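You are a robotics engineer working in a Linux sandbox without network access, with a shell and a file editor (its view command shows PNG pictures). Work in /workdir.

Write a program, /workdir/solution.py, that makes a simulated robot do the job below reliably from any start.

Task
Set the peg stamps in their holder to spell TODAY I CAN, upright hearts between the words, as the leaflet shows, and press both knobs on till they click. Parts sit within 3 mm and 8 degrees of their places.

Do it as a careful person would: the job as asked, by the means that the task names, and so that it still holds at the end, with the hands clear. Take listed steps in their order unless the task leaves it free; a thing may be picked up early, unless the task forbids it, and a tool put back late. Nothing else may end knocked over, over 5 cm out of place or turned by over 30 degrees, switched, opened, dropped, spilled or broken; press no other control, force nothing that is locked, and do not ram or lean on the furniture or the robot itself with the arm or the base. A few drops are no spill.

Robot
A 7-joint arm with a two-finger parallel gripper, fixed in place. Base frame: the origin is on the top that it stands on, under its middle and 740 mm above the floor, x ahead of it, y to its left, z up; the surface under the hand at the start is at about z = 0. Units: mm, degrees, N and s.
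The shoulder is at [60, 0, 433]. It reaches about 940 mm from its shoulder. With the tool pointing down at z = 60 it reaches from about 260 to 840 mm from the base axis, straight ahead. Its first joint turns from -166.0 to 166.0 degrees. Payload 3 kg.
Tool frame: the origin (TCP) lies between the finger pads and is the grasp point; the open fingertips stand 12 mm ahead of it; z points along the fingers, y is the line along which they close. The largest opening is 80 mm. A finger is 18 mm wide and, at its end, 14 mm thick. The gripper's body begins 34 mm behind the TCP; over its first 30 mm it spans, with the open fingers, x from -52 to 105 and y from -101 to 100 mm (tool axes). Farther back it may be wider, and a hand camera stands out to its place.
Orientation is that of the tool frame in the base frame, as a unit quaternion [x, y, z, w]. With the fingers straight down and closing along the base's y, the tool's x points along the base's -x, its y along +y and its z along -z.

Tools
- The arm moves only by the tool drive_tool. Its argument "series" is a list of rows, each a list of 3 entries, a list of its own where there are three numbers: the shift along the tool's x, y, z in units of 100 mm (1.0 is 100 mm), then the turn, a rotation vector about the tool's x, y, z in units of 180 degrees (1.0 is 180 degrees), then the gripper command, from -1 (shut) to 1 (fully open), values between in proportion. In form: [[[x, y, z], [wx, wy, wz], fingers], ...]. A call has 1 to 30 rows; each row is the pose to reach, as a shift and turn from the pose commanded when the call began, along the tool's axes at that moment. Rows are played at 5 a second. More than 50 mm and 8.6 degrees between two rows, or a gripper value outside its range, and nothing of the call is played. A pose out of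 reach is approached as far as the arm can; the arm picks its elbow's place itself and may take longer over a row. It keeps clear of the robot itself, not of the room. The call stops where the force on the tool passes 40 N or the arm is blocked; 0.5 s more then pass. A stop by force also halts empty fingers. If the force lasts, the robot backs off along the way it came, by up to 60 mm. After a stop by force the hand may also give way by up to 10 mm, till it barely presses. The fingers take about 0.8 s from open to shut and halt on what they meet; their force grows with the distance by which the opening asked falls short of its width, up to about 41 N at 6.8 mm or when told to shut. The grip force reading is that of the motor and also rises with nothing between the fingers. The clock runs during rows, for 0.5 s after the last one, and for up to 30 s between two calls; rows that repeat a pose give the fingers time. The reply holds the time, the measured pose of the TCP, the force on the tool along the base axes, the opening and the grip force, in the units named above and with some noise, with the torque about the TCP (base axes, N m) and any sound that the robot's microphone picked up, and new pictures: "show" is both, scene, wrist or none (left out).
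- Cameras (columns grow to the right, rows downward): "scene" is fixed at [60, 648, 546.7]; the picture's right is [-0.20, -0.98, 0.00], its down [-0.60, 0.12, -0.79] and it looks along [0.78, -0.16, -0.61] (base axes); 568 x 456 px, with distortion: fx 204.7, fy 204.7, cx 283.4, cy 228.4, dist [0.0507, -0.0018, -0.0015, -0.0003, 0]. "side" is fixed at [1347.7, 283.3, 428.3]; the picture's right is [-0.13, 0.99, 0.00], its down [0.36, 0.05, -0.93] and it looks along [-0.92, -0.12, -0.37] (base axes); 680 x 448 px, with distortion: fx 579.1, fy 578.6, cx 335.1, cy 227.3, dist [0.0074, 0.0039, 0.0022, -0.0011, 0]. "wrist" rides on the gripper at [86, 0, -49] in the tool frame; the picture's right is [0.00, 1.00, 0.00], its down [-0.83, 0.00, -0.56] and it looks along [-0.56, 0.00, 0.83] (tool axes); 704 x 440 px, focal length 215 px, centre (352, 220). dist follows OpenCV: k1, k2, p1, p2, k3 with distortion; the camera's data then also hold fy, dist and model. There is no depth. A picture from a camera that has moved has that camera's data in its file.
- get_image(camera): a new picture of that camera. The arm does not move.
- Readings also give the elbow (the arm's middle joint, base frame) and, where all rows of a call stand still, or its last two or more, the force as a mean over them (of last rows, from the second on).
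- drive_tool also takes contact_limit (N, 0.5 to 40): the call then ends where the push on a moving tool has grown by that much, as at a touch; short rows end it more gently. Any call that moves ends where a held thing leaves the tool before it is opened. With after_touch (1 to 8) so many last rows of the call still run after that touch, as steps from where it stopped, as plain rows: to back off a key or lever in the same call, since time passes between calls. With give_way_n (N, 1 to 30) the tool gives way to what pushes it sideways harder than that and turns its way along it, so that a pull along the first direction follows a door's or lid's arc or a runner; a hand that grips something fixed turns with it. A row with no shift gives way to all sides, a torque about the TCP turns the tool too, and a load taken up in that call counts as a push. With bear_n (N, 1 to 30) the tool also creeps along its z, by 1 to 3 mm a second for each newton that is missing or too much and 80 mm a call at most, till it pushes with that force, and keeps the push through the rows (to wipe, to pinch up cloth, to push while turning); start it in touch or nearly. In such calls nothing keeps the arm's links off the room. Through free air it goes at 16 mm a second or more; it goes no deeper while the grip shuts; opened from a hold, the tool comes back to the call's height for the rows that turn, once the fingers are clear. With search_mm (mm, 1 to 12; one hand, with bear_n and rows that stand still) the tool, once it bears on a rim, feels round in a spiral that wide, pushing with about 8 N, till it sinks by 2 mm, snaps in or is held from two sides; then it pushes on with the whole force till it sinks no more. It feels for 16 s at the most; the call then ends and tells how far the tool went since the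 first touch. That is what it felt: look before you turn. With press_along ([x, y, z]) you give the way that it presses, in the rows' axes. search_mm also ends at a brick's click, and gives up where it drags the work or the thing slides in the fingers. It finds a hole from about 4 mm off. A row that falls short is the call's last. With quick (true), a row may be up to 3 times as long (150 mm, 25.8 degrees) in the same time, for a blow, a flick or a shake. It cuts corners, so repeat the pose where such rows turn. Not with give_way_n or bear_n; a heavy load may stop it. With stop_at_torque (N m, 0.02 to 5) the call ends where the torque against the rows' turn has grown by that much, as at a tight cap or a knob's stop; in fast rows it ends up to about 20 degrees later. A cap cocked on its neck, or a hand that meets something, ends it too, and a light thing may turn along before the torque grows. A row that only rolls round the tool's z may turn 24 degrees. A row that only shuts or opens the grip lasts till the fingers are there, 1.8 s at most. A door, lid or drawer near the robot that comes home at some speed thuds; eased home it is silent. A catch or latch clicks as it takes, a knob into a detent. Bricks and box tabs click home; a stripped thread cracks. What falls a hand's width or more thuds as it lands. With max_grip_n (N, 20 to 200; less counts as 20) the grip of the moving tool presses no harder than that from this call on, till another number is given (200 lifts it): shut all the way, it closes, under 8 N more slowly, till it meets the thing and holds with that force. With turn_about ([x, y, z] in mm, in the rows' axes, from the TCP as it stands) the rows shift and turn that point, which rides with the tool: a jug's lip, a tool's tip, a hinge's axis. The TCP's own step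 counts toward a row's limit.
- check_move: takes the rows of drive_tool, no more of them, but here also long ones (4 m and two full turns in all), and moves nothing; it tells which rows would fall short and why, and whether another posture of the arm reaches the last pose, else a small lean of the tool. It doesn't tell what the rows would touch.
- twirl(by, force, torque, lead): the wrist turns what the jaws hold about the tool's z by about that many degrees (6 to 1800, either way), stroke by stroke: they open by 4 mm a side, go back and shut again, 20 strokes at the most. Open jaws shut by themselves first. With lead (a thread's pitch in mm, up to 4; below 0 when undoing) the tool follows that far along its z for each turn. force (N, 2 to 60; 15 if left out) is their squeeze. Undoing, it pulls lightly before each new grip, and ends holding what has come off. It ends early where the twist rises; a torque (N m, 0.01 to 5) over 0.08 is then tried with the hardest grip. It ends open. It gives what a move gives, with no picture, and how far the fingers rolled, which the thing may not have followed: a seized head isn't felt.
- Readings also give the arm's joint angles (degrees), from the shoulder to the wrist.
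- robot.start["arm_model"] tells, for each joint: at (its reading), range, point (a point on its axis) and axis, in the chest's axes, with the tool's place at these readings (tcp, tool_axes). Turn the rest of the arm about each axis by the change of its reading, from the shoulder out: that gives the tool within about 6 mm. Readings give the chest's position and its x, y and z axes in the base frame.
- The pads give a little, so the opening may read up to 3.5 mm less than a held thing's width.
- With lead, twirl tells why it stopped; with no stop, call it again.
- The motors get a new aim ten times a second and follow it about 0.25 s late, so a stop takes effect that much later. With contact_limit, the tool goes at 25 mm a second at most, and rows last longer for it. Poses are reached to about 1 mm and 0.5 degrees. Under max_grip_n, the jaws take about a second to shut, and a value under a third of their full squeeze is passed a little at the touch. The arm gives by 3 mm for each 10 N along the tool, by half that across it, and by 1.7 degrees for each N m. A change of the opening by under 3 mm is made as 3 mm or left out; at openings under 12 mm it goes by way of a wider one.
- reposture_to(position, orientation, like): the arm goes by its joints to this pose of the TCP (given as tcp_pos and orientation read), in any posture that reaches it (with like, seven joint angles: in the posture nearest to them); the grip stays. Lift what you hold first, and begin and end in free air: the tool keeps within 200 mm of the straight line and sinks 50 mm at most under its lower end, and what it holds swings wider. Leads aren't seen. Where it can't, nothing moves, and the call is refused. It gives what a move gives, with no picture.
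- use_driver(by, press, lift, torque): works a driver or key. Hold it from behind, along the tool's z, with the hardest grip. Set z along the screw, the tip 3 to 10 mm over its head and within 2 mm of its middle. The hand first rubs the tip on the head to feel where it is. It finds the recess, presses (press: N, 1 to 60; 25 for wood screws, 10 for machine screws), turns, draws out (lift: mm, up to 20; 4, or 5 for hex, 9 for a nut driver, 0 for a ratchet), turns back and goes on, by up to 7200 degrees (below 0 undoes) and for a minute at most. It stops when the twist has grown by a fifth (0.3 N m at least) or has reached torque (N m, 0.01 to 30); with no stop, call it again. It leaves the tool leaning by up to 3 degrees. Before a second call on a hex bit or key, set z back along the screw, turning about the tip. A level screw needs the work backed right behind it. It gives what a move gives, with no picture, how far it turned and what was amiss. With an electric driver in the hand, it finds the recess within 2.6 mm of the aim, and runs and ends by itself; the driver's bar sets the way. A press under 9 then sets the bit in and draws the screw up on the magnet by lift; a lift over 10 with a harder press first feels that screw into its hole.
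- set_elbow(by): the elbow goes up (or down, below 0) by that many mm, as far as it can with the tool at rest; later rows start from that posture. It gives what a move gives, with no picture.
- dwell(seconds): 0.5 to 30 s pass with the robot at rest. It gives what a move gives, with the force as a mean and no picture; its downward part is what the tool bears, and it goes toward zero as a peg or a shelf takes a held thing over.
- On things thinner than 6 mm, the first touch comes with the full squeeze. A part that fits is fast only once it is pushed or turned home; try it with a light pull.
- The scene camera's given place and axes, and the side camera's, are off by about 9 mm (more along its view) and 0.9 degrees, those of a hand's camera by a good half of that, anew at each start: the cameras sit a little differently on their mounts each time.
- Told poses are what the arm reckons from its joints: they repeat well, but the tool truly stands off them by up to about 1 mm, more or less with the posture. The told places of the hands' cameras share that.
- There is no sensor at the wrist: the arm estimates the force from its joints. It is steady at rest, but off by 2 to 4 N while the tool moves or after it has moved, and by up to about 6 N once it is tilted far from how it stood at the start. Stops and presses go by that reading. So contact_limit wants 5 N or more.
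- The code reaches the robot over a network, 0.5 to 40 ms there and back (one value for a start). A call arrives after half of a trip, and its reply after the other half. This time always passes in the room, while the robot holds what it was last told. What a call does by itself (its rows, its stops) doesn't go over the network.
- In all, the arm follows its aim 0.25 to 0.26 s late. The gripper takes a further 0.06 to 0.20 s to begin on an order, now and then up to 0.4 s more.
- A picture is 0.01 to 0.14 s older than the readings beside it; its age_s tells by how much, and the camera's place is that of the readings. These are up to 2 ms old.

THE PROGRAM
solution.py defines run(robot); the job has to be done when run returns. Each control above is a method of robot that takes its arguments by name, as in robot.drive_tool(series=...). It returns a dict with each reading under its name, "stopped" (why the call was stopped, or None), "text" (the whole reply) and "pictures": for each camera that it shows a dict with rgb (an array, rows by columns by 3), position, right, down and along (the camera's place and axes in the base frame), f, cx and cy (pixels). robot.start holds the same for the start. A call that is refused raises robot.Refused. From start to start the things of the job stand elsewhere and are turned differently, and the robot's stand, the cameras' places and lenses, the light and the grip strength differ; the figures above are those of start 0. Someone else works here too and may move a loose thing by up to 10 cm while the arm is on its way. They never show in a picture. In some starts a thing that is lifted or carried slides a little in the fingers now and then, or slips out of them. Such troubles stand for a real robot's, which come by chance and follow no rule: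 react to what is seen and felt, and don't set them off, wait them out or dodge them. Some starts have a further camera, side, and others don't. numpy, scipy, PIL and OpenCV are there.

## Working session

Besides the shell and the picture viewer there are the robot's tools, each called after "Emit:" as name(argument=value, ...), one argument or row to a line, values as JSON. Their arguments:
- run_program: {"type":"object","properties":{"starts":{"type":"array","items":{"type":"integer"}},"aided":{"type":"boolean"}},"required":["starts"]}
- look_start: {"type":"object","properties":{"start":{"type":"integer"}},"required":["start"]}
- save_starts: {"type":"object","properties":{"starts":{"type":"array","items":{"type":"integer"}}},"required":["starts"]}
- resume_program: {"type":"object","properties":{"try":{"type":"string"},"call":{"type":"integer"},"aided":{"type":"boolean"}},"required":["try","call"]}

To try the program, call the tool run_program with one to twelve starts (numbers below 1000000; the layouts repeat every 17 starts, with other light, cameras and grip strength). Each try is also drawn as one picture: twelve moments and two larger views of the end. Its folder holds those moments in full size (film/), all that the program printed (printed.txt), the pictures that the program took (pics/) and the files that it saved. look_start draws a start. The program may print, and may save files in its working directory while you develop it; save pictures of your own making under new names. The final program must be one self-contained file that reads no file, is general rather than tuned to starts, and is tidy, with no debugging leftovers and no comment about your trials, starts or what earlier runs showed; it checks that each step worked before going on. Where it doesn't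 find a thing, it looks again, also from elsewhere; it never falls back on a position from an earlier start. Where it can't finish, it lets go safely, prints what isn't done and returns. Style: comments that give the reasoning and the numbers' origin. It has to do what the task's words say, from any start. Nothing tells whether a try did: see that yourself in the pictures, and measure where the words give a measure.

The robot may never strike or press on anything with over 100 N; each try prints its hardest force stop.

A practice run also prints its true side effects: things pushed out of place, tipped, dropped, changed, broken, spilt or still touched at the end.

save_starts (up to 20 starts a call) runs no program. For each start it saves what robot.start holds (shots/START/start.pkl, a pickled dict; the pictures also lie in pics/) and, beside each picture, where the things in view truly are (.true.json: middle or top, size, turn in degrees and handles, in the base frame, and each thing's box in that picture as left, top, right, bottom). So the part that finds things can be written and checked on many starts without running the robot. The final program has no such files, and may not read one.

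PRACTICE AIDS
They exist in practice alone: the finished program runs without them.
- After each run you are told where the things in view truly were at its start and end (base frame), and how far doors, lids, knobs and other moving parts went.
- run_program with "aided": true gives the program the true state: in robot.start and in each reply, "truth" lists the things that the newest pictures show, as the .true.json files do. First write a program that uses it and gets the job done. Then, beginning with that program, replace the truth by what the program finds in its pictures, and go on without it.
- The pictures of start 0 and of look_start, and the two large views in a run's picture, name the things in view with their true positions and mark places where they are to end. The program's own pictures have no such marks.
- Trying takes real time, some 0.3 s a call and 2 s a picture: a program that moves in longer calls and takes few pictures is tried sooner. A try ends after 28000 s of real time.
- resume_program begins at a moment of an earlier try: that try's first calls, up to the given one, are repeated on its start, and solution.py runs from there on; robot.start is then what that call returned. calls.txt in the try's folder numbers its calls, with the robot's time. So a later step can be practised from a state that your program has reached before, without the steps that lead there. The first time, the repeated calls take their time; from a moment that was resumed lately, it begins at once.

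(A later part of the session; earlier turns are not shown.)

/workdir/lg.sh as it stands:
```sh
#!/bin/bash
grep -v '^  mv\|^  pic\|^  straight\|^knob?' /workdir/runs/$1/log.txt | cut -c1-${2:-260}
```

View /workdir/v/a.png

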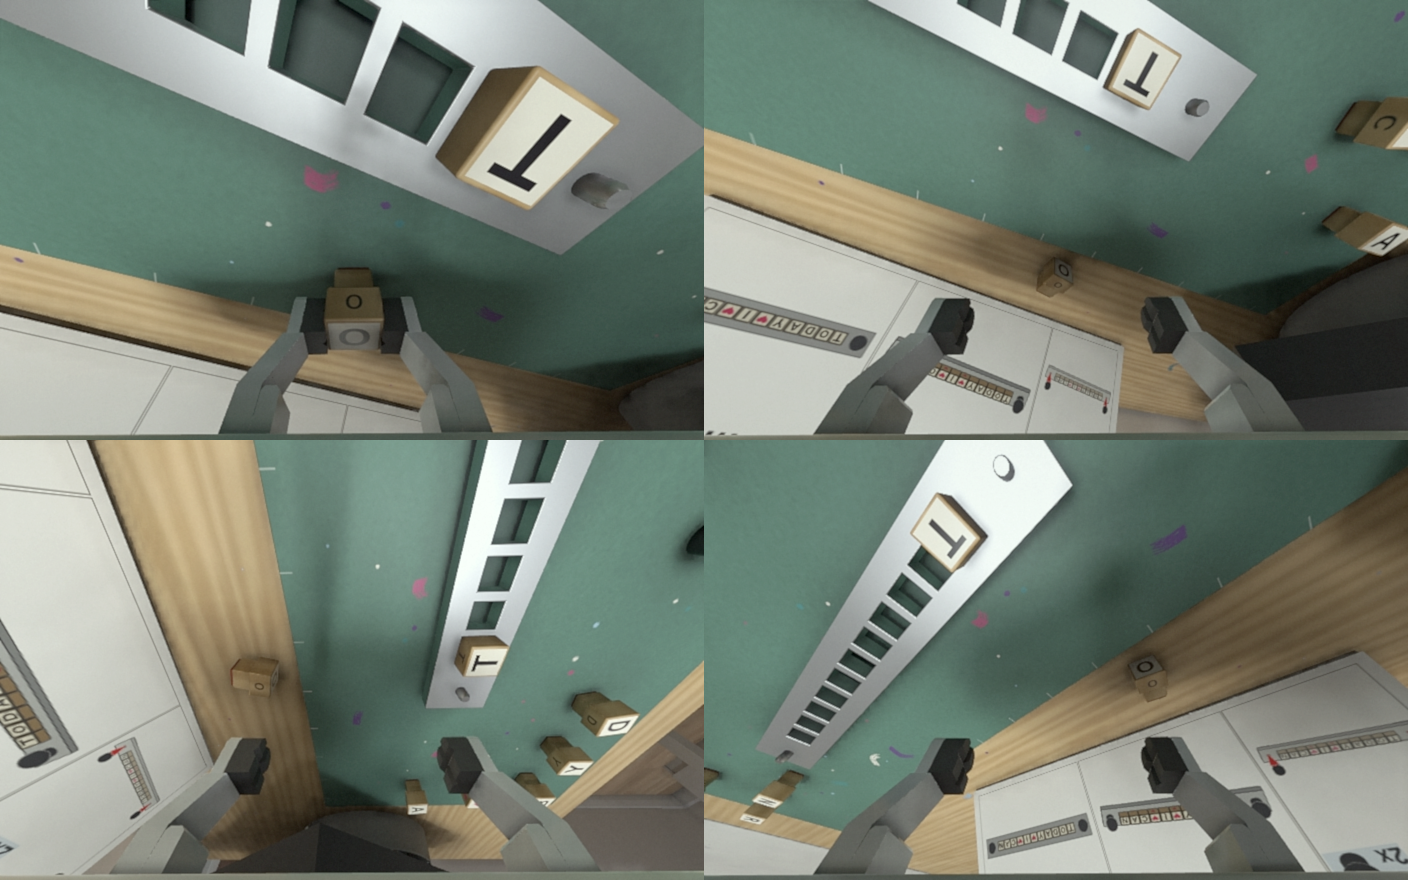

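```bash
cd /workdir && for d in runs/011_start* runs/012_start{0,1,4,6,7,10}; do grep -H -B14 -A9 "^searched" $d/log.txt | grep "true held\|held \[\|holder Pose\|seat Place\|searched\|seated" | sed 's/runs.//; s/.log.txt//; s/Pose(at=array//; s/np.float64//' | cut -c1-130; done | head -150
```

```text
011_start13-  true held letter d stamp [ 0.32 -0.4   0.5 ] yaw 0 tilt 0 exp 0
011_start13-held [-0.8   0.25  0.18] -0.6 1.0
011_start13-  true held letter d stamp [0.69 0.2  0.7 ] yaw 0 tilt 0 exp 0
011_start13-held [-0.78  0.29  0.7 ] -1.1 0.9
011_start13-holder ([ 509.51, -182.49,   22.  ]), yaw=359.36694096508603, tilt=0.0) 0.93
011_start13-seat Place(name='D', x=-75.0, z=16.0) short 15.7 [ 0.6  -0.13 15.7 ]
011_start13:searched -0.5 [ 3.4  -0.13 -0.5 ]
011_start13-holder ([ 512.08, -182.36,   22.  ]), yaw=359.4010869582522, tilt=0.0) 0.9
011_start13-seated ('D', array([ 0.83, -0.1 ,  0.  ]), (0.3366079537132123))
011_start16-  true held heart stamp [-0.16 -0.41  0.5 ] yaw 1 tilt 1 exp 0
011_start16-held [-0.3  -0.05  0.23] 0.9 1.0
011_start16-  true held heart stamp [-0.01 -0.35  0.2 ] yaw 0 tilt 0 exp 0
011_start16-held [-0.56  0.14  0.34] -0.1 0.93
011_start16-holder ([ 449.25, -310.99,   22.01]), yaw=137.39980844385516, tilt=0.0) 0.97
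011_start16-seat Place(name='*', x=0.0, z=16.0) short 13.5 [ 0.64  0.19 13.49]
011_start16:searched 0.2 [-2.56  0.49  0.19]
011_start16-holder ([ 447.63, -310.73,   22.01]), yaw=137.47851398472733, tilt=0.0) 0.91
011_start16-seated ('*', array([-1.06,  0.35,  0.  ]), (0.2999461495687967))
011_start16-  true held holder knob [0.16 0.39 0.5 ] yaw -26 tilt 0 exp 0
011_start16-held [ 0.65 -0.14 -0.36] -0.0 1.0
011_start16-  true held holder knob [0.4  0.35 0.  ] yaw -27 tilt 0 exp 0
011_start16-held [ 0.7   0.3  -0.53] 0.3 1.0
011_start16-holder ([ 447.06, -311.83,   22.01]), yaw=137.5737271983534, tilt=0.0) 0.94
011_start16-seat Place(name='knob', x=-162.0, z=31.0) short 10.1 [ 1.46  0.65 10.09]
011_start16:searched 1.4 [-0.64  0.15  1.39]
011_start9-  true held heart stamp [-0.06  0.22  0.5 ] yaw 1 tilt 0 exp 0
011_start9-held [-1.15  0.22  0.36] 0.7 0.94
011_start9-  true held heart stamp [ 0.87  0.91 -0.2 ] yaw 0 tilt 0 exp 0
011_start9-held [-0.9   0.45  0.54] -1.2 0.92
011_start9-holder ([ 496.46, -229.8 ,   21.19]), yaw=358.50820684788346, tilt=0.0) 0.86
011_start9-seat Place(name='*', x=50.0, z=16.0) short 14.5 [-0.74  0.09 14.51]
011_start9:searched 1.0 [-3.34 -0.21  1.01]
011_start9-holder ([ 494.54, -229.55,   21.2 ]), yaw=358.49940368632036, tilt=0.0) 0.91
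011_start9-seated ('*', array([-0.18, -0.1 ,  0.  ]), (-0.08426635475376543))
011_start9-  true held letter c stamp [-0.16  0.69  0.5 ] yaw 0 tilt 0 exp 0
011_start9-held [-1.42  0.61  0.24] 0.7 0.96
011_start9-  true held letter c stamp [ 0.17 -0.01 -0.2 ] yaw 0 tilt 0 exp 0
011_start9-held [-1.64  0.34  0.83] -1.1 0.96
011_start9-holder ([ 494.78, -229.66,   21.2 ]), yaw=358.4519997305414, tilt=0.0) 0.99
011_start9-seat Place(name='C', x=75.0, z=16.0) short 14.2 [-0.9   0.37 14.2 ]
011_start9:searched 0.9 [-1.4   0.27  0.9 ]
011_start9-holder ([ 495.01, -229.28,   21.2 ]), yaw=358.43063022229, tilt=0.0) 0.81
011_start9-seated ('C', array([-0.13,  0.32,  0.  ]), (0.015079704710501574))
011_start9-  true held holder knob [-0.05  0.8   0.5 ] yaw 18 tilt 0 exp 0
011_start9-held [-0.29  0.17 -0.52] -1.7 0.98
011_start9-  true held holder knob [0.41 0.27 0.3 ] yaw 18 tilt 0 exp 0
011_start9-held [-0.12  0.16 -0.67] -1.0 1.0
011_start9-holder ([ 494.13, -230.19,   21.21]), yaw=358.50810702654235, tilt=0.0) 0.96
011_start9-seat Place(name='knob', x=-162.0, z=31.0) short 10.7 [-0.69  1.54 10.69]
011_start9:searched 0.3 [-0.69  0.04  0.29]
012_start0-  true held letter o stamp [0.19 0.73 0.5 ] yaw 0 tilt 0 exp 0
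012_start0-held [-0.49 -0.23  0.33] 1.1 0.97
012_start0-  true held letter o stamp [ 1.1  -0.43 -0.4 ] yaw 0 tilt 0 exp 0
012_start0-held [ 0.11 -0.03  0.71] -0.9 0.96
012_start0-holder ([526.52, 104.39,  22.  ]), yaw=182.10096936974801, tilt=0.0) 0.9
012_start0-seat Place(name='O', x=-100.0, z=16.0) short 15.0 [-0.54 -0.45 15.  ]
012_start0:searched 0.2 [ 0.16 -2.05  0.2 ]
012_start0-holder ([526.38, 103.01,  22.01]), yaw=181.77712143329637, tilt=0.0) 0.81
012_start0-seated ('O', array([-0.03,  0.4 ,  0.  ]), (0.5825591314535927))
012_start0-  true held letter a stamp [-1.07  0.33  0.5 ] yaw 1 tilt 0 exp 0
012_start0-held [-1.37 -0.03 -0.04] 2.5 0.91
012_start0-  true held letter a stamp [-1.21 -0.24 -0.1 ] yaw 0 tilt 0 exp 0
012_start0-held [-1.66  0.02  0.61] -0.6 0.91
012_start0-holder ([526.44, 103.1 ,  22.01]), yaw=181.80488301617328, tilt=0.0) 0.88
012_start0-seat Place(name='A', x=-50.0, z=16.0) short 12.1 [-0.93  0.25 12.15]
012_start0:searched 0.0 [-1.53 -0.05  0.05]
012_start0-holder ([526.52, 103.18,  22.01]), yaw=181.79700226844497, tilt=0.0) 0.83
012_start0-seated ('A', array([-0.42,  0.01,  0.  ]), (0.4241118041485379))
012_start0-  true held holder knob [-0.39 -0.22  0.5 ] yaw -9 tilt 0 exp 0
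012_start0-held [ 0.24 -0.12 -0.57] -1.8 0.81
012_start0-  true held holder knob [ 0.21  0.41 -2.  ] yaw -9 tilt 3 exp 0
012_start0-held [-0.89 -0.01  1.05] -4.3 0.84
012_start0-holder ([526.36, 104.31,  22.01]), yaw=181.70561536070025, tilt=0.0) 0.92
012_start0-seat Place(name='knob', x=162.0, z=31.0) short 10.1 [ 0.87 -0.24 10.07]
012_start0:searched 1.8 [-0.93  0.66  1.77]
012_start0-holder ([525.85, 103.2 ,  22.  ]), yaw=181.61476220759755, tilt=0.0) 0.91
012_start1-  true held holder knob [-0.64 -0.14  0.5 ] yaw 44 tilt 0 exp 0
012_start1-held [-0.23 -0.63 -0.25] -1.4 0.87
012_start1-  true held holder knob [-0.89  0.98 -1.9 ] yaw 43 tilt 4 exp 0
012_start1-held [ 2.25 -1.06  2.18] 4.2 0.86
012_start1-holder ([554.47, 111.43,  22.03]), yaw=178.63742535225376, tilt=0.0) 0.96
012_start1-seat Place(name='knob', x=-162.0, z=31.0) short 6.3 [0.65 0.67 6.27]
012_start1:searched 2.1 [-2.75 -0.83  2.07]
012_start1-  true held holder knob [0.35 0.92 0.5 ] yaw -7 tilt 0 exp 0
012_start1-held [ 0.14  0.09 -0.67] -2.2 0.98
012_start1-  true held holder knob [-0.85  0.29  0.3 ] yaw -6 tilt 0 exp 0
012_start1-held [-0.36 -0.2   0.04] -1.8 0.97
012_start1-holder ([552.87, 111.95,  22.02]), yaw=178.3751487795848, tilt=0.0) 0.94
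012_start1-seat Place(name='knob', x=162.0, z=31.0) short 8.5 [ 0.55 -0.33  8.48]
012_start1:searched 0.3 [ 0.85 -0.63  0.28]
012_start1-holder ([552.95, 111.08,  22.  ]), yaw=178.4104696741056, tilt=0.0) 0.85
012_start4-  true held letter a stamp [-1.43 -0.32  0.5 ] yaw -1 tilt 0 exp 0
012_start4-held [-1.62  0.1   0.53] 2.5 0.95
012_start4-  true held letter a stamp [-1.52  0.   -0.2 ] yaw 0 tilt 0 exp 0
012_start4-held [-1.74  0.01  1.46] -1.6 0.97
012_start4-holder ([ 501.51, -241.14,   22.  ]), yaw=131.89086658260567, tilt=0.0) 0.92
012_start4-seat Place(name='A', x=-50.0, z=16.0) short 13.5 [-0.71  0.26 13.51]
012_start4:searched 0.3 [-1.71  1.06  0.31]
012_start4-holder ([ 501.55, -241.34,   22.  ]), yaw=131.82579525538785, tilt=0.0) 0.81
012_start4-seated ('A', array([-0.41, -0.24,  0.  ]), (0.4221916180154608))
012_start4-  true held letter c stamp [ 0.18 -0.04  0.5 ] yaw 0 tilt 0 exp 0
012_start4-held [-0.69 -0.25  0.46] -0.4 0.99
012_start4-  true held letter c stamp [-1.45  0.01 -0.29] yaw 0 tilt 0 exp 0
012_start4-held [-1.51  0.08  1.02] -1.0 0.99
012_start4-holder ([ 502.06, -241.58,   22.01]), yaw=131.80989515844436, tilt=0.0) 1.0
012_start4-seat Place(name='C', x=75.0, z=16.0) short 13.3 [ 0.03  0.51 13.29]
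012_start4:searched 0.5 [-1.47 -0.09  0.49]
012_start4-holder ([ 501.72, -241.69,   22.01]), yaw=131.97684958162952, tilt=0.0) 0.93
012_start4-seated ('C', array([-0.27, -0.33,  0.  ]), (0.27673808118265697))
012_start6-  true held holder knob [-0.2   0.88  0.5 ] yaw 4 tilt 0 exp 0
012_start6-held [ 1.25 -0.42 -0.76] 0.9 0.92
012_start6-  true held holder knob [-0.    0.42 -0.6 ] yaw 4 tilt 0 exp 0
012_start6-held [ 0.97 -0.39 -0.45] 0.0 1.0
012_start6-holder ([ 497.85, -253.37,   21.82]), yaw=135.16287985299115, tilt=0.0) 0.83
012_start6-seat Place(name='knob', x=-162.0, z=31.0) short 10.6 [-0.94 -1.09 10.58]
012_start6:searched 0.4 [0.36 0.61 0.38]
012_start10-  true held letter i stamp [ 0.73  0.29 -0.5 ] yaw 0 tilt 1 exp 0
012_start10-held [-1.06 -0.15  1.05] -0.1 0.79
012_start10-holder ([437.17, 325.12,  21.99]), yaw=42.677801048295116, tilt=0.0) 0.98
012_start10-seat Place(name='I', x=25.0, z=16.0) short 13.8 [ 0.16  0.46 13.81]
012_start10:searched -0.1 [-5.64 -3.24 -0.09]
012_start10-holder ([435.78, 325.25,  21.99]), yaw=42.96030641169064, tilt=0.0) 0.82
012_start10-seated None
```

```bash
cd /workdir && ./lg.sh 012_start10 330 | grep -v "true held\|^held" | sed -n 8,80p;  ./lg.sh 012_start6 400 | grep -A6 LOST | head -8; ./lg.sh 012_start4 400 | grep -B6 -A3 LOST;  ./lg.sh 012_start6 400 | grep -B6 -A3 "LOST the stamp"
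```

```text
around [('C', [286.0, 119.0, 22.0], 313, 0), ('*', [248.0, 67.0, 22.0], 283, 0), ('Y', [329.0, 82.0, 22.0], 73, 0), ('B', [282.0, 18.0, 22.0], 43, 0)] 16
stock [('*', [644.0, 372.0, 37.0], 57), ('D', [394.0, 121.0, 37.0], 133), ('knob', [565.0, 273.0, 37.0], 3), ('knob', [476.0, 195.0, 37.0], 1), ('C', [286.0, 119.0, 37.0], 313), ('I', [713.0, 497.0, 37.0], 48), ('T', [661.0, 450.0, 37.0], 43), ('E', [709.0, 398.0, 37.0], 50), ('N', [614.0, 501.0, 37.0], 219), ('A', [760.0, 446.0
pick T Pose(at=array([661.09, 449.94,  37.  ]), yaw=42.8263764416322, tilt=0.0) Grasp(turn=180, tilt=0) True
holder Pose(at=array([435.39, 326.63,  22.  ]), yaw=42.69511135442379, tilt=0.0) 1.0
seat Place(name='T', x=-125.0, z=16.0) short 0.3 [ 0.08 -0.16  0.3 ]
holder Pose(at=array([435.42, 326.53,  22.  ]), yaw=42.69123150685635, tilt=0.0) 0.87
seated ('T', array([-0.06,  0.24,  0.  ]), np.float64(1.0343414831709765))
pick O Pose(at=array([221.48, 173.13,  37.  ]), yaw=124.28663999638657, tilt=0.0) Grasp(turn=270, tilt=-10) True
holder Pose(at=array([435.83, 325.92,  22.  ]), yaw=42.71924019918999, tilt=0.0) 0.88
seat Place(name='O', x=-100.0, z=16.0) short -0.3 [ 0.02  0.05 -0.3 ]
holder Pose(at=array([435.44, 326.01,  22.  ]), yaw=42.713743655399405, tilt=0.0) 0.82
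seated ('O', array([-0.02, -0.29,  0.  ]), np.float64(0.4811004331791153))
pick D Pose(at=array([394.08, 121.24,  37.  ]), yaw=42.5159179086946, tilt=0.0) Grasp(turn=270, tilt=0) True
holder Pose(at=array([434.55, 324.73,  22.  ]), yaw=42.69911896397915, tilt=0.0) 0.93
seat Place(name='D', x=-75.0, z=16.0) short -0.4 [ 0.88  0.86 -0.4 ]
holder Pose(at=array([435.67, 325.44,  22.  ]), yaw=42.68472552458725, tilt=0.0) 0.9
seated ('D', array([-0.27,  0.26,  0.  ]), np.float64(-0.175615927907522))
pick A Pose(at=array([186.64, 122.86,  37.  ]), yaw=45.702853292073215, tilt=0.0) Grasp(turn=156, tilt=40) False
aside ToolPose(at=array([399.49, 133.51,  37.  ]), yaw=186.5215204278967, tilt=39.90449052961741) (0, np.float64(0.0)) -1.0
pick A Pose(at=array([398.18, 133.36,  37.  ]), yaw=6.521520427896689, tilt=0.0) Grasp(turn=180, tilt=0) True
holder Pose(at=array([436.3 , 325.55,  22.  ]), yaw=42.66779359821238, tilt=0.0) 0.96
seat Place(name='A', x=-50.0, z=16.0) short -0.5 [-0.32  0.1  -0.5 ]
holder Pose(at=array([436.02, 325.58,  21.99]), yaw=42.68259514341785, tilt=0.0) 0.91
seated ('stamp', array([-0.35,  0.17,  0.  ]), np.float64(1.3516807641140431))
pick Y Pose(at=array([329.81,  79.88,  37.  ]), yaw=72.81200102185822, tilt=0.0) Grasp(turn=180, tilt=0) True
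holder Pose(at=array([436.28, 325.27,  21.99]), yaw=42.676133930498644, tilt=0.0) 0.98
seat Place(name='Y', x=-25.0, z=16.0) short -0.1 [ 0.25 -0.48 -0.09]
holder Pose(at=array([436.1 , 325.34,  21.99]), yaw=42.666517608087425, tilt=0.0) 0.91
seated ('Y', array([ 0.2 , -0.32,  0.  ]), np.float64(0.8446536158028621))
pick * Pose(at=array([646.64, 369.63,  37.  ]), yaw=56.93697091586852, tilt=0.0) Grasp(turn=180, tilt=0) True
holder Pose(at=array([436.51, 325.03,  21.99]), yaw=42.68751257284265, tilt=0.0) 0.98
seat Place(name='*', x=0.0, z=16.0) short 0.0 [-0.07  0.19  0.01]
holder Pose(at=array([436.49, 325.24,  21.99]), yaw=42.67182917751072, tilt=0.0) 0.89
seated ('stamp', array([-0.45,  0.13,  0.  ]), np.float64(0.5143052156982932))
pick I Pose(at=array([712.59, 497.23,  37.  ]), yaw=48.11417973469918, tilt=0.0) Grasp(turn=180, tilt=-20) True
holder Pose(at=array([437.17, 325.12,  21.99]), yaw=42.677801048295116, tilt=0.0) 0.98
seat Place(name='I', x=25.0, z=16.0) short 13.8 [ 0.16  0.46 13.81]
searched -0.1 [-5.64 -3.24 -0.09]
holder Pose(at=array([435.78, 325.25,  21.99]), yaw=42.96030641169064, tilt=0.0) 0.82
seated None
LOST the stamp is not seen in its place
around [('I', [449.0, 339.0, 22.0], 42, 0)] 16
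TROUBLE there is no way to take hold of the I
holder Pose(at=array([431.45, 321.21,  22.  ]), yaw=42.93258921439195, tilt=0.0) 0.94
around [('C', [286.0, 118.0, 22.0], 313, 0), ('*', [248.0, 67.0, 22.0], 283, 0), ('B', [282.0, 18.0, 22.0], 43, 0)] 16
stock [('knob', [476.0, 196.0, 37.0], 8), ('knob', [565.0, 273.0, 37.0], 1), ('C', [286.0, 118.0, 37.0], 313), ('N', [614.0, 501.0, 37.0], 39), ('E', [708.0, 398.0, 37.0], 50), ('R', [665.0, 549.0, 37.0], 43), ('A', [760.0, 446.0, 37.0], 37), ('*', [248.0, 67.0, 37.0], 283), ('B', [282.0, 18.0, 37.0], 43)] ['T', 'O', 'D', 'A', '
pick * Pose(at=array([248.16,  66.76,  37.  ]), yaw=102.94682237857364, tilt=0.0) Grasp(turn=90, tilt=20) False
aside ToolPose(at=array([411.42,  90.6 ,  36.8 ]), yaw=194.4568341293722, tilt=20.04803154485052) (0, np.float64(0.0)) -0.4
pick * Pose(at=array([410.33,  90.32,  37.  ]), yaw=104.4568341293722, tilt=0.0) Grasp(turn=0, tilt=0) True
holder Pose(at=array([431.72, 321.24,  22.  ]), yaw=42.92836986065984, tilt=0.0) 1.0
seat Place(name='*', x=50.0, z=16.0) short -0.1 [ 0.9  -0.02 -0.1 ]
holder Pose(at=array([432.05, 321.3 ,  22.  ]), yaw=42.96853752074224, tilt=0.0) 0.87
seated ('stamp', array([ 0.08, -0.52,  0.  ]), np.float64(0.7092838999924211))
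pick C Pose(at=array([287.04, 115.2 ,  37.  ]), yaw=42.66511805817982, tilt=0.0) Grasp(turn=90, tilt=0) True
holder Pose(at=array([431.97, 321.35,  22.  ]), yaw=42.92437308227374, tilt=0.0) 1.0
seat Place(name='C', x=75.0, z=16.0) short -0.5 [ 0.8   0.56 -0.5 ]
holder Pose(at=array([431.95, 321.24,  22.  ]), yaw=42.95450341042382, tilt=0.0) 0.87
seated ('C', array([0.15, 0.65, 0.  ]), np.float64(0.6206728959717722))
pick A Pose(at=array([759.9 , 445.85,  37.  ]), yaw=37.002620548528704, tilt=0.0) Grasp(turn=0, tilt=20) True
holder Pose(at=array([432.66, 320.35,  22.  ]), yaw=42.890700697815035, tilt=0.0) 0.94
seat Place(name='A', x=100.0, z=16.0) short 0.1 [0.08 0.72 0.1 ]
holder Pose(at=array([432.46, 320.48,  22.  ]), yaw=42.89728610603086, tilt=0.0) 0.87
seated ('A', array([0.45, 0.16, 0.  ]), np.float64(0.12265790172325808))
pick N Pose(at=array([613.55, 501.33,  37.  ]), yaw=38.54143980003287, tilt=0.0) Grasp(turn=0, tilt=0) True
holder Pose(at=array([432.76, 320.51,  22.  ]), yaw=42.989753994488595, tilt=0.0) 1.0
seat Place(name='N', x=125.0, z=16.0) short 0.0 [ 0.59 -0.16  0.  ]
holder Pose(at=array([432.92, 320.52,  22.  ]), yaw=42.955503129732755, tilt=0.0) 0.88
seated ('N', array([ 0.42, -0.16,  0.  ]), np.float64(0.16954371382898614))
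pick knob Pose(at=array([474.62, 193.14,  37.  ]), yaw=1.0848644276678974, tilt=0.0) Grasp(turn=30, tilt=0) True
holder Pose(at=array([432.74, 320.9 ,  22.  ]), yaw=42.91241872598439, tilt=0.0) 0.32
holder Pose(at=array([431.49, 321.38,  22.  ]), yaw=42.97559574461532, tilt=0.0) 0.91
holder Pose(at=array([429.93, 323.97,  22.  ]), yaw=42.99002259251191, tilt=0.0) 1.0
seat Place(name='knob', x=-162.0, z=31.0) short 1.3 [0.21 0.28 1.32]
LOST the part has slipped out of the fingers
around [('knob', [633.0, -200.0, 22.0], 2, 0), ('D', [604.0, -290.0, 22.0], 356, 0)] 16
pick D Pose(at=array([ 603.56, -290.42,   37.  ]), yaw=175.65968268854044, tilt=0.0) Grasp(turn=0, tilt=20) True
  true held letter d stamp [0.32 0.51 0.5 ] yaw 1 tilt 0 exp 0
held [-1.13 -0.63  0.47] -0.7 0.97
  true held letter d stamp [-0.32 -0.14 -0.1 ] yaw 1 tilt 1 exp 0
held [-1.48  0.03  0.96] -1.3 1.0
--
  true held letter o stamp [1.23 0.05 0.39] yaw 0 tilt 0 exp 0
held [-1.03 -0.06  0.73] -0.3 0.96
holder Pose(at=array([ 501.77, -240.92,   22.  ]), yaw=131.787903242666, tilt=0.0) 1.0
seat Place(name='O', x=-100.0, z=16.0) short 0.0 [ 0.1 -0.6  0. ]
holder Pose(at=array([ 501.66, -240.81,   22.  ]), yaw=131.80770475433582, tilt=0.0) 0.93
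seated None
LOST the stamp is not seen in its place
around [] 16
pick D Pose(at=array([ 701.45, -295.22,   37.  ]), yaw=196.91322157880464, tilt=0.0) Grasp(turn=90, tilt=0) True
  true held letter d stamp [0.25 0.48 0.5 ] yaw 0 tilt 0 exp 0
  true held letter i stamp [ 0.14 -0.85 -0.5 ] yaw 0 tilt 0 exp 0
held [-0.72  0.19  0.96] -1.4 0.95
holder Pose(at=array([ 497.31, -254.59,   21.82]), yaw=135.11593593131857, tilt=0.0) 1.0
seat Place(name='I', x=25.0, z=16.0) short 0.3 [0.24 0.51 0.28]
holder Pose(at=array([ 497.39, -254.4 ,   21.82]), yaw=135.08183656952795, tilt=0.0) 0.89
seated None
LOST the stamp is not seen in its place
around [] 16
pick * Pose(at=array([ 766.48, -415.06,   37.  ]), yaw=214.4355460772454, tilt=0.0) Grasp(turn=90, tilt=20) True
  true held heart stamp [ 0.45 -0.76  0.5 ] yaw 0 tilt 1 exp 0
```

```bash
cd /workdir && ls && wc -l src/*.py dbg.py dev.py && cat mk.sh lg.sh ed.py && cat src/00_head.py src/10_view.py
```

```text
__pycache__
dbg.py
dev.py
dump.py
ed.py
explib.py
fit0.py
k1.npy
lg.sh
mk.sh
patches.pkl
patches2.pkl
pics
runs
shots
solution.py
src
start0
t1.py
t10.py
t11.py
t12.py
t13.py
t14.py
t15.py
t16.py
t17.py
t18.py
t19.py
t2.py
t20.py
t3.py
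t4.py
t5.py
t6.py
t7.py
t8.py
t9.py
tops.pkl
v
x1.py
x2.py
  126 src/00_head.py
  194 src/10_view.py
  130 src/20_holder.py
  293 src/30_parts.py
  164 src/40_arm.py
  160 src/50_scene.py
  624 src/60_job.py
   38 dbg.py
   52 dev.py
 1781 total
#!/bin/bash
# usage: mk.sh [extra files...]
cd /workdir; cat src/[0-9]*.py "$@" > solution.py; python3 -m py_compile solution.py && wc -l solution.py
#!/bin/bash
grep -v '^  mv\|^  pic\|^  straight\|^knob?' /workdir/runs/$1/log.txt | cut -c1-${2:-260}
def sub(path,old,new,cnt=1):
    s=open(path).read()
    assert s.count(old)>=1,(path,old)
    assert cnt!=1 or s.count(old)==1,(path,old,s.count(old))
    open(path,'w').write(s.replace(old,new))
HD,VW,HO,P,A,S,J=['/workdir/src/'+n+'.py' for n in '00_head 10_view 20_holder 30_parts 40_arm 50_scene 60_job'.split()]
"""Set the peg stamps in their holder to spell TODAY I CAN, then press both knobs on.

The wrist camera does the measuring. It is calibrated against the holder first; then each part is
looked at again just before it is taken, measured in the fingers, and set down by feel.
Units are mm, degrees and N, in the robot's base frame unless a comment says otherwise.
"""
from collections import namedtuple
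from itertools import chain, islice, product

import cv2
import numpy as np
from scipy.optimize import least_squares
from scipy.spatial.transform import Rotation

PHRASE = "TODAY*I*CAN"  # * is a heart; the leaflet fills the holes from left to right

# Sizes of the things, measured with the calibrated wrist camera.
BOARD_TOP = 6.0
BOARD_SIZE = (800.0, 330.0)
BAR_SIZE = (364.0, 48.0)  # the holder, a bar with a row of square holes and a pin at each end
BAR_TOP = 22.0
PITCH, HOLE = 25.0, 19.0
PIN_X, PIN, PIN_HEIGHT = 162.0, 8.0, 10.0
PART_HEIGHT = 31.0  # stamps and knobs alike
PART_TOP = BOARD_TOP + PART_HEIGHT
HEAD, HEAD_HEIGHT, PEG, LABEL = 23.0, 16.0, 17.6, 20.4
KNOB, STEM = 29.0, 19.8

# The hand, in tool axes, from the robot's description.
CAMERA = np.array([86.0, 0.0, -49.0])
TIP, FINGER_WIDTH, FINGER_THICKNESS, BODY = 12.0, 18.0, 14.0, -34.0
STAND = ((-230.0, 140.0), (-125.0, 220.0), 100.0)  # x range, y range and top of the robot's own plate


class Trouble(Exception):
    """A step did not work out."""


class Lost(Trouble):
    """A part has left the fingers or the place where it was; spot is where to start looking."""

    def __init__(self, why, spot):
        super().__init__(why)
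        self.spot = np.array([spot[0], spot[1], BOARD_TOP + HEAD / 2])


# ---------------------------------------------------------------- geometry

def turn(vector):
    """Rotation matrix of a rotation vector in radians."""
    return cv2.Rodrigues(np.asarray(vector, float))[0]


def turn_vector(matrix):
    return Rotation.from_matrix(matrix).as_rotvec()


def about_z(angle):
    return turn([0, 0, np.radians(angle)])


def heading(angle):
    return about_z(angle)[:, 0]


def angle_of(vector):
    return np.degrees(np.arctan2(vector[1], vector[0]))


def wrap(angle, period=360):
    return (angle + period / 2) % period - period / 2


def apart(a, b):
    """Distance as seen from above."""
    return float(np.hypot(a[0] - b[0], a[1] - b[1]))


def lattice(xs, ys, zs):
    return np.array(list(product(xs, ys, zs)), float)


def raster(half_x, half_y, step, z=0.0):
    """A level grid of points about the origin, laid out like a picture with y upward."""
    xs = np.arange(-round(half_x / step), round(half_x / step) + 1) * step
    ys = np.arange(round(half_y / step), -round(half_y / step) - 1, -1) * step
    return np.stack(np.broadcast_arrays(xs[None], ys[:, None], z), -1)


def box_distance(points, low, high):
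    """Distance of points from a box that is square to their axes; negative inside."""
    beyond = np.maximum(np.asarray(low) - points, points - np.asarray(high))
    return np.linalg.norm(np.maximum(beyond, 0), axis=-1) + np.minimum(beyond.max(-1), 0)


class Pose(namedtuple("Pose", "at yaw tilt")):
    """A place with axes that are turned about z by yaw and then about their own y by tilt."""

    def __new__(cls, at, yaw, tilt=0.0):
        return super().__new__(cls, np.array(at, float), float(yaw), float(tilt))

    @property
    def axes(self):
        return about_z(self.yaw) @ turn([0, np.radians(self.tilt), 0])

    def to_base(self, points):
        return np.asarray(points, float) @ self.axes.T + self.at

    def to_local(self, points):
        return (np.asarray(points, float) - self.at) @ self.axes

    def moved(self, shift):
        return type(self)(self.at + shift, self.yaw, self.tilt)

    def at_height(self, z):
        return self.moved([0, 0, z - self.at[2]])


class ToolPose(Pose):
    """Fingers down with the camera's side toward yaw; a positive tilt raises the camera's side."""

    @property
    def axes(self):
        return about_z(self.yaw) @ np.diag([1.0, -1.0, -1.0]) @ turn([0, np.radians(self.tilt), 0])


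# ---------------------------------------------------------------- pictures

class View:
    """One picture with the geometry of the camera that took it."""

    def __init__(self, picture, mount=np.zeros(6), gains=np.ones(3)):
        self.rgb = (picture["rgb"] * gains).astype(np.float32)
        u, _, vt = np.linalg.svd(np.array([picture[k] for k in ("right", "down", "along")]).T)
        self.told_place, self.told_axes = np.array(picture["position"], float), u @ vt
        self.focal = np.array([picture["f"], picture.get("fy", picture["f"])])
        self.centre = np.array([picture["cx"], picture["cy"]]) - 0.5
        self.dist = picture.get("dist")
        self.clear = np.ones(self.rgb.shape[:2], np.float32)  # 0 where the hand is in the way
        self.remount(mount)
        # Blurring by under a pixel takes out most of the grain and leaves edges where they are.
        self.red, self.green, self.blue = cv2.split(cv2.GaussianBlur(self.rgb, (0, 0), 0.7))
        soft = cv2.GaussianBlur(self.rgb, (0, 0), 1.2) + 2
        self.brightness = np.median(self.green[::4, ::4])
        self.unlike_board = 0.85 * self.red - self.green  # high on wood, paper and knobs, lit or not
        # Ratios of colours, which shade does not change.
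        self.tint = np.log(soft[..., 1] / soft[..., 0])  # board 0.3, grey things 0, wood -0.25
        self.wooden = (soft[..., 0] > 1.35 * soft[..., 2]).astype(np.float32)  # wood has twice as much red as blue

    def remount(self, mount):
        """Apply the camera's mounting error: a shift (mm) and a turn (degrees) in its own axes."""
        self.place = self.told_place + self.told_axes @ mount[:3]
        self.axes = self.told_axes @ turn(np.radians(mount[3:]))

    def project(self, points):
        local = (np.asarray(points, float) - self.place) @ self.axes
        depth = local[..., 2:]
        xy = np.clip(local[..., :2] / np.maximum(depth, 1e-3), -3, 3)
        if self.dist is not None:
            k1, k2, p1, p2, k3 = self.dist
            x, y = xy[..., 0], xy[..., 1]
            r2 = x * x + y * y
            gain = 1 + r2 * (k1 + r2 * (k2 + r2 * k3))
            xy = np.stack([x * gain + 2 * p1 * x * y + p2 * (r2 + 2 * x * x),
                           y * gain + 2 * p2 * x * y + p1 * (r2 + 2 * y * y)], -1)
        return np.where(depth > 1, xy * self.focal + self.centre, -1e3)

    def sample(self, image, points):
        """The image's values at 3-D points (a list or a grid of them); 0 outside the picture."""
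        uv = self.project(points).astype(np.float32)
        grid = uv if uv.ndim == 3 else uv.reshape(1, -1, 2)
        values = cv2.remap(image, grid[..., 0], grid[..., 1], cv2.INTER_LINEAR)
        return values.reshape(uv.shape[:-1] + image.shape[2:])

    def sees(self, points, clear=None):
        return self.sample(self.clear if clear is None else clear, points) > 0.99

    def sharpness(self, point, across=np.eye(3)[:2]):
        """Pixels per mm at a point, in the worse direction of the plane that two axes span."""
        steps = self.project(point + np.asarray(across)) - self.project(point)
        return np.linalg.svd(steps, compute_uv=False)[-1]

    def without(self, solids, margin=2):
        """The clear part of the picture, less convex solids (each given by its corners)."""
        clear = self.clear.copy()
        for corners in solids:
            uv = self.project(corners)
            if uv.min() > -999:
                hull = cv2.convexHull(np.round(uv).astype(np.int32))
                cv2.fillConvexPoly(clear, hull, 0)
                cv2.polylines(clear, [hull], True, 0, 2 * margin + 1)
        return clear

    def hide_hand(self, tool, gap, margin):
        self.clear = self.without([tool.to_base(solid) for solid in finger_solids(gap)], margin)
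        self.clear[int(self.project(tool.to_base([32, 0, BODY]))[1]) - margin:] = 0


def finger_solids(gap):
    """Each finger as a pad and a shank, which slants outward by 14 mm on its way to the body."""
    x, inner, outer = FINGER_WIDTH / 2, gap / 2, gap / 2 + FINGER_THICKNESS + 2
    pad = lattice([-x, x], [inner, outer], [TIP, -9])
    shank = np.r_[lattice([-x, x], [inner, outer], [-9]), lattice([-12, 12], [inner + 2, outer + 14], [BODY])]
    return [solid * [1, side, 1] for solid in (pad, shank) for side in (1, -1)]


# ---------------------------------------------------------------- fitting shapes to edges

# A model is an array of (point, tangent, outward direction) in a thing's own frame. A clue says
# where to look for it: in which view, in which image of it, and in which clear part of that.
Clue = namedtuple("Clue", "view image model clear")
Edges = namedtuple("Edges", "pixels normals weights seen")


def rectangle_edges(half_x, half_y, spacing, centre=(0, 0, 0)):
    """The model of a level rectangle, without its corners."""
    rows = []
    for out, along, reach, half in (((0, 1, 0), (1, 0, 0), half_y, half_x), ((1, 0, 0), (0, 1, 0), half_x, half_y)):
        for side, t in product((1, -1), np.linspace(2 - half, half - 2, int(2 * half / spacing) + 1)):
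            outward = side * np.array(out)
            rows.append([centre + reach * outward + t * np.array(along), along, outward])
    return np.array(rows, float)


def outline(view, pose, solids, spacing=2.0):
    """The model of the silhouette that convex solids (given by their corners) have in a view."""
    pixels = [view.project(pose.to_base(solid)).astype(np.float32) for solid in solids]
    hulls = [cv2.convexHull(uv, returnPoints=False).ravel() for uv in pixels]
    eye, models = pose.to_local(view.place), []
    for solid, hull in zip(solids, hulls):
        corners = solid[hull]
        sides = np.roll(corners, -1, axis=0) - corners
        ends = np.r_[0, np.cumsum(np.linalg.norm(sides, axis=1))]
        lengths = np.arange(spacing / 2, ends[-1], spacing)
        k = np.searchsorted(ends, lengths) - 1
        tangents = sides[k] / np.diff(ends)[k, None]
        points = corners[k] + (lengths - ends[k])[:, None] * tangents
        outward = np.cross(tangents, eye - points)
        outward *= (np.sign((outward * (points - solid.mean(0))).sum(1)) / np.linalg.norm(outward, axis=1))[:, None]
        free = [all(cv2.pointPolygonTest(uv[h], spot, True) < -1.5 for uv, h in zip(pixels, hulls) if h is not hull)
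                for spot in view.project(pose.to_base(points)).tolist()]
        models.append(np.stack([points, tangents, outward], 1)[np.array(free, bool)])
    return np.concatenate(models)


def edge_scores(clues, pose, shifts, width):
    """For a rough search: how well the image steps down across the model's edges, with the pose shifted.

    width is the distance in mm to either side of an edge. A step of a tenth of the picture's
    brightness counts in full, so that no single strong edge can outweigh the rest.
    """
    total, count = 0, 0
    for view, image, model, clear in clues:
        inner, outer = (pose.to_base(model[:, 0] + side * width * model[:, 2]) + shifts[:, None] for side in (-1, 1))
        seen = view.sees(outer, clear)
        step = (view.sample(image, inner) - view.sample(image, outer)) / (0.1 * view.brightness)
        total, count = total + (np.clip(step, -0.5, 1) * seen).sum(1), count + 0.7 * seen.sum(1) + 0.3 * len(model)
    return total / np.maximum(count, 1)


def find_edges(clue, pose, reach):
    """Near each model point, the place where the image falls most steeply in its outward direction."""
    view, image, model, clear = clue
    points = pose.to_base(model[:, 0])
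    pixels = view.project(points)
    tangents = view.project(pose.to_base(model[:, 0] + model[:, 1])) - pixels
    normals = tangents[:, ::-1] * [-1, 1] / (np.linalg.norm(tangents, axis=1)[:, None] + 1e-9)
    outward = view.project(pose.to_base(model[:, 0] + model[:, 2])) - pixels
    normals *= np.sign((outward * normals).sum(1))[:, None]
    step = 0.5
    offsets = np.arange(-reach - 0.5, reach + 0.51, step)
    lines = (pixels[:, None] + offsets[None, :, None] * normals[:, None]).astype(np.float32)
    profile = cv2.remap(image, lines[..., 0], lines[..., 1], cv2.INTER_LANCZOS4, borderMode=cv2.BORDER_REPLICATE)
    fall = (profile[:, :-2] - profile[:, 2:]) / (2 * step)
    peak = fall.argmax(1)
    inner = np.clip(peak, 1, fall.shape[1] - 2)
    before, top, after = (fall[np.arange(len(peak)), inner + k] for k in (-1, 0, 1))
    found = offsets[inner + 1] + step / 2 * (before - after) / np.minimum(before - 2 * top + after, -1e-6)
    # Most of a picture is plain, so its median slope is grain; an edge is clearly steeper than that.
    least = 3 * np.median(abs(image[::8, 1::8] - image[::8, :-1:8])) + 0.1
    seen = view.sees(points, clear)
    good = seen & (peak == inner) & (top > least)
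    weights = np.where(good, np.sqrt(np.clip(top / (3 * least), 0, 1)), 0)
    return Edges(pixels + np.where(good, found, 0)[:, None] * normals, normals, weights, seen)


def misses(clue, pose, edges):
    """How many pixels the model lies off the edges found."""
    return ((clue.view.project(pose.to_base(clue.model[:, 0])) - edges.pixels) * edges.normals).sum(1)


def agreement(clues, pose, found):
    """The share of the visible model points that lie on an edge; low if few are visible."""
    hits = sum(((abs(misses(c, pose, e)) < 1) & (e.weights > 0)).sum() for c, e in zip(clues, found))
    return hits / max(sum(e.seen.sum() for e in found), 20)


def fit_edges(clues, pose_of, spread, reaches):
    """Fit the pose pose_of(change) to the clues, looking ever closer (in pixels) to the model's edges.

    spread is the doubt in each number of the change. Returns the pose and its agreement.
    """
    change, spread = np.zeros(len(spread)), np.asarray(spread, float)

    def errors(c, found):
        pose = pose_of(c)
        return np.concatenate([misses(clue, pose, e) * e.weights for clue, e in zip(clues, found)] + [0.5 * c / spread])

    for reach in reaches:
        found = [find_edges(clue, pose_of(change), reach) for clue in clues]
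        change = least_squares(errors, change, args=(found,), loss="cauchy", f_scale=max(0.35, reach / 5),
                               xtol=1e-3, ftol=1e-3).x
    return pose_of(change), agreement(clues, pose_of(change), found)


def sliding(pose):
    """The poses near this one of a thing that can shift and turn on the board."""
    return lambda c: Pose(pose.at + [c[0], c[1], 0], pose.yaw + c[2], pose.tilt)
```

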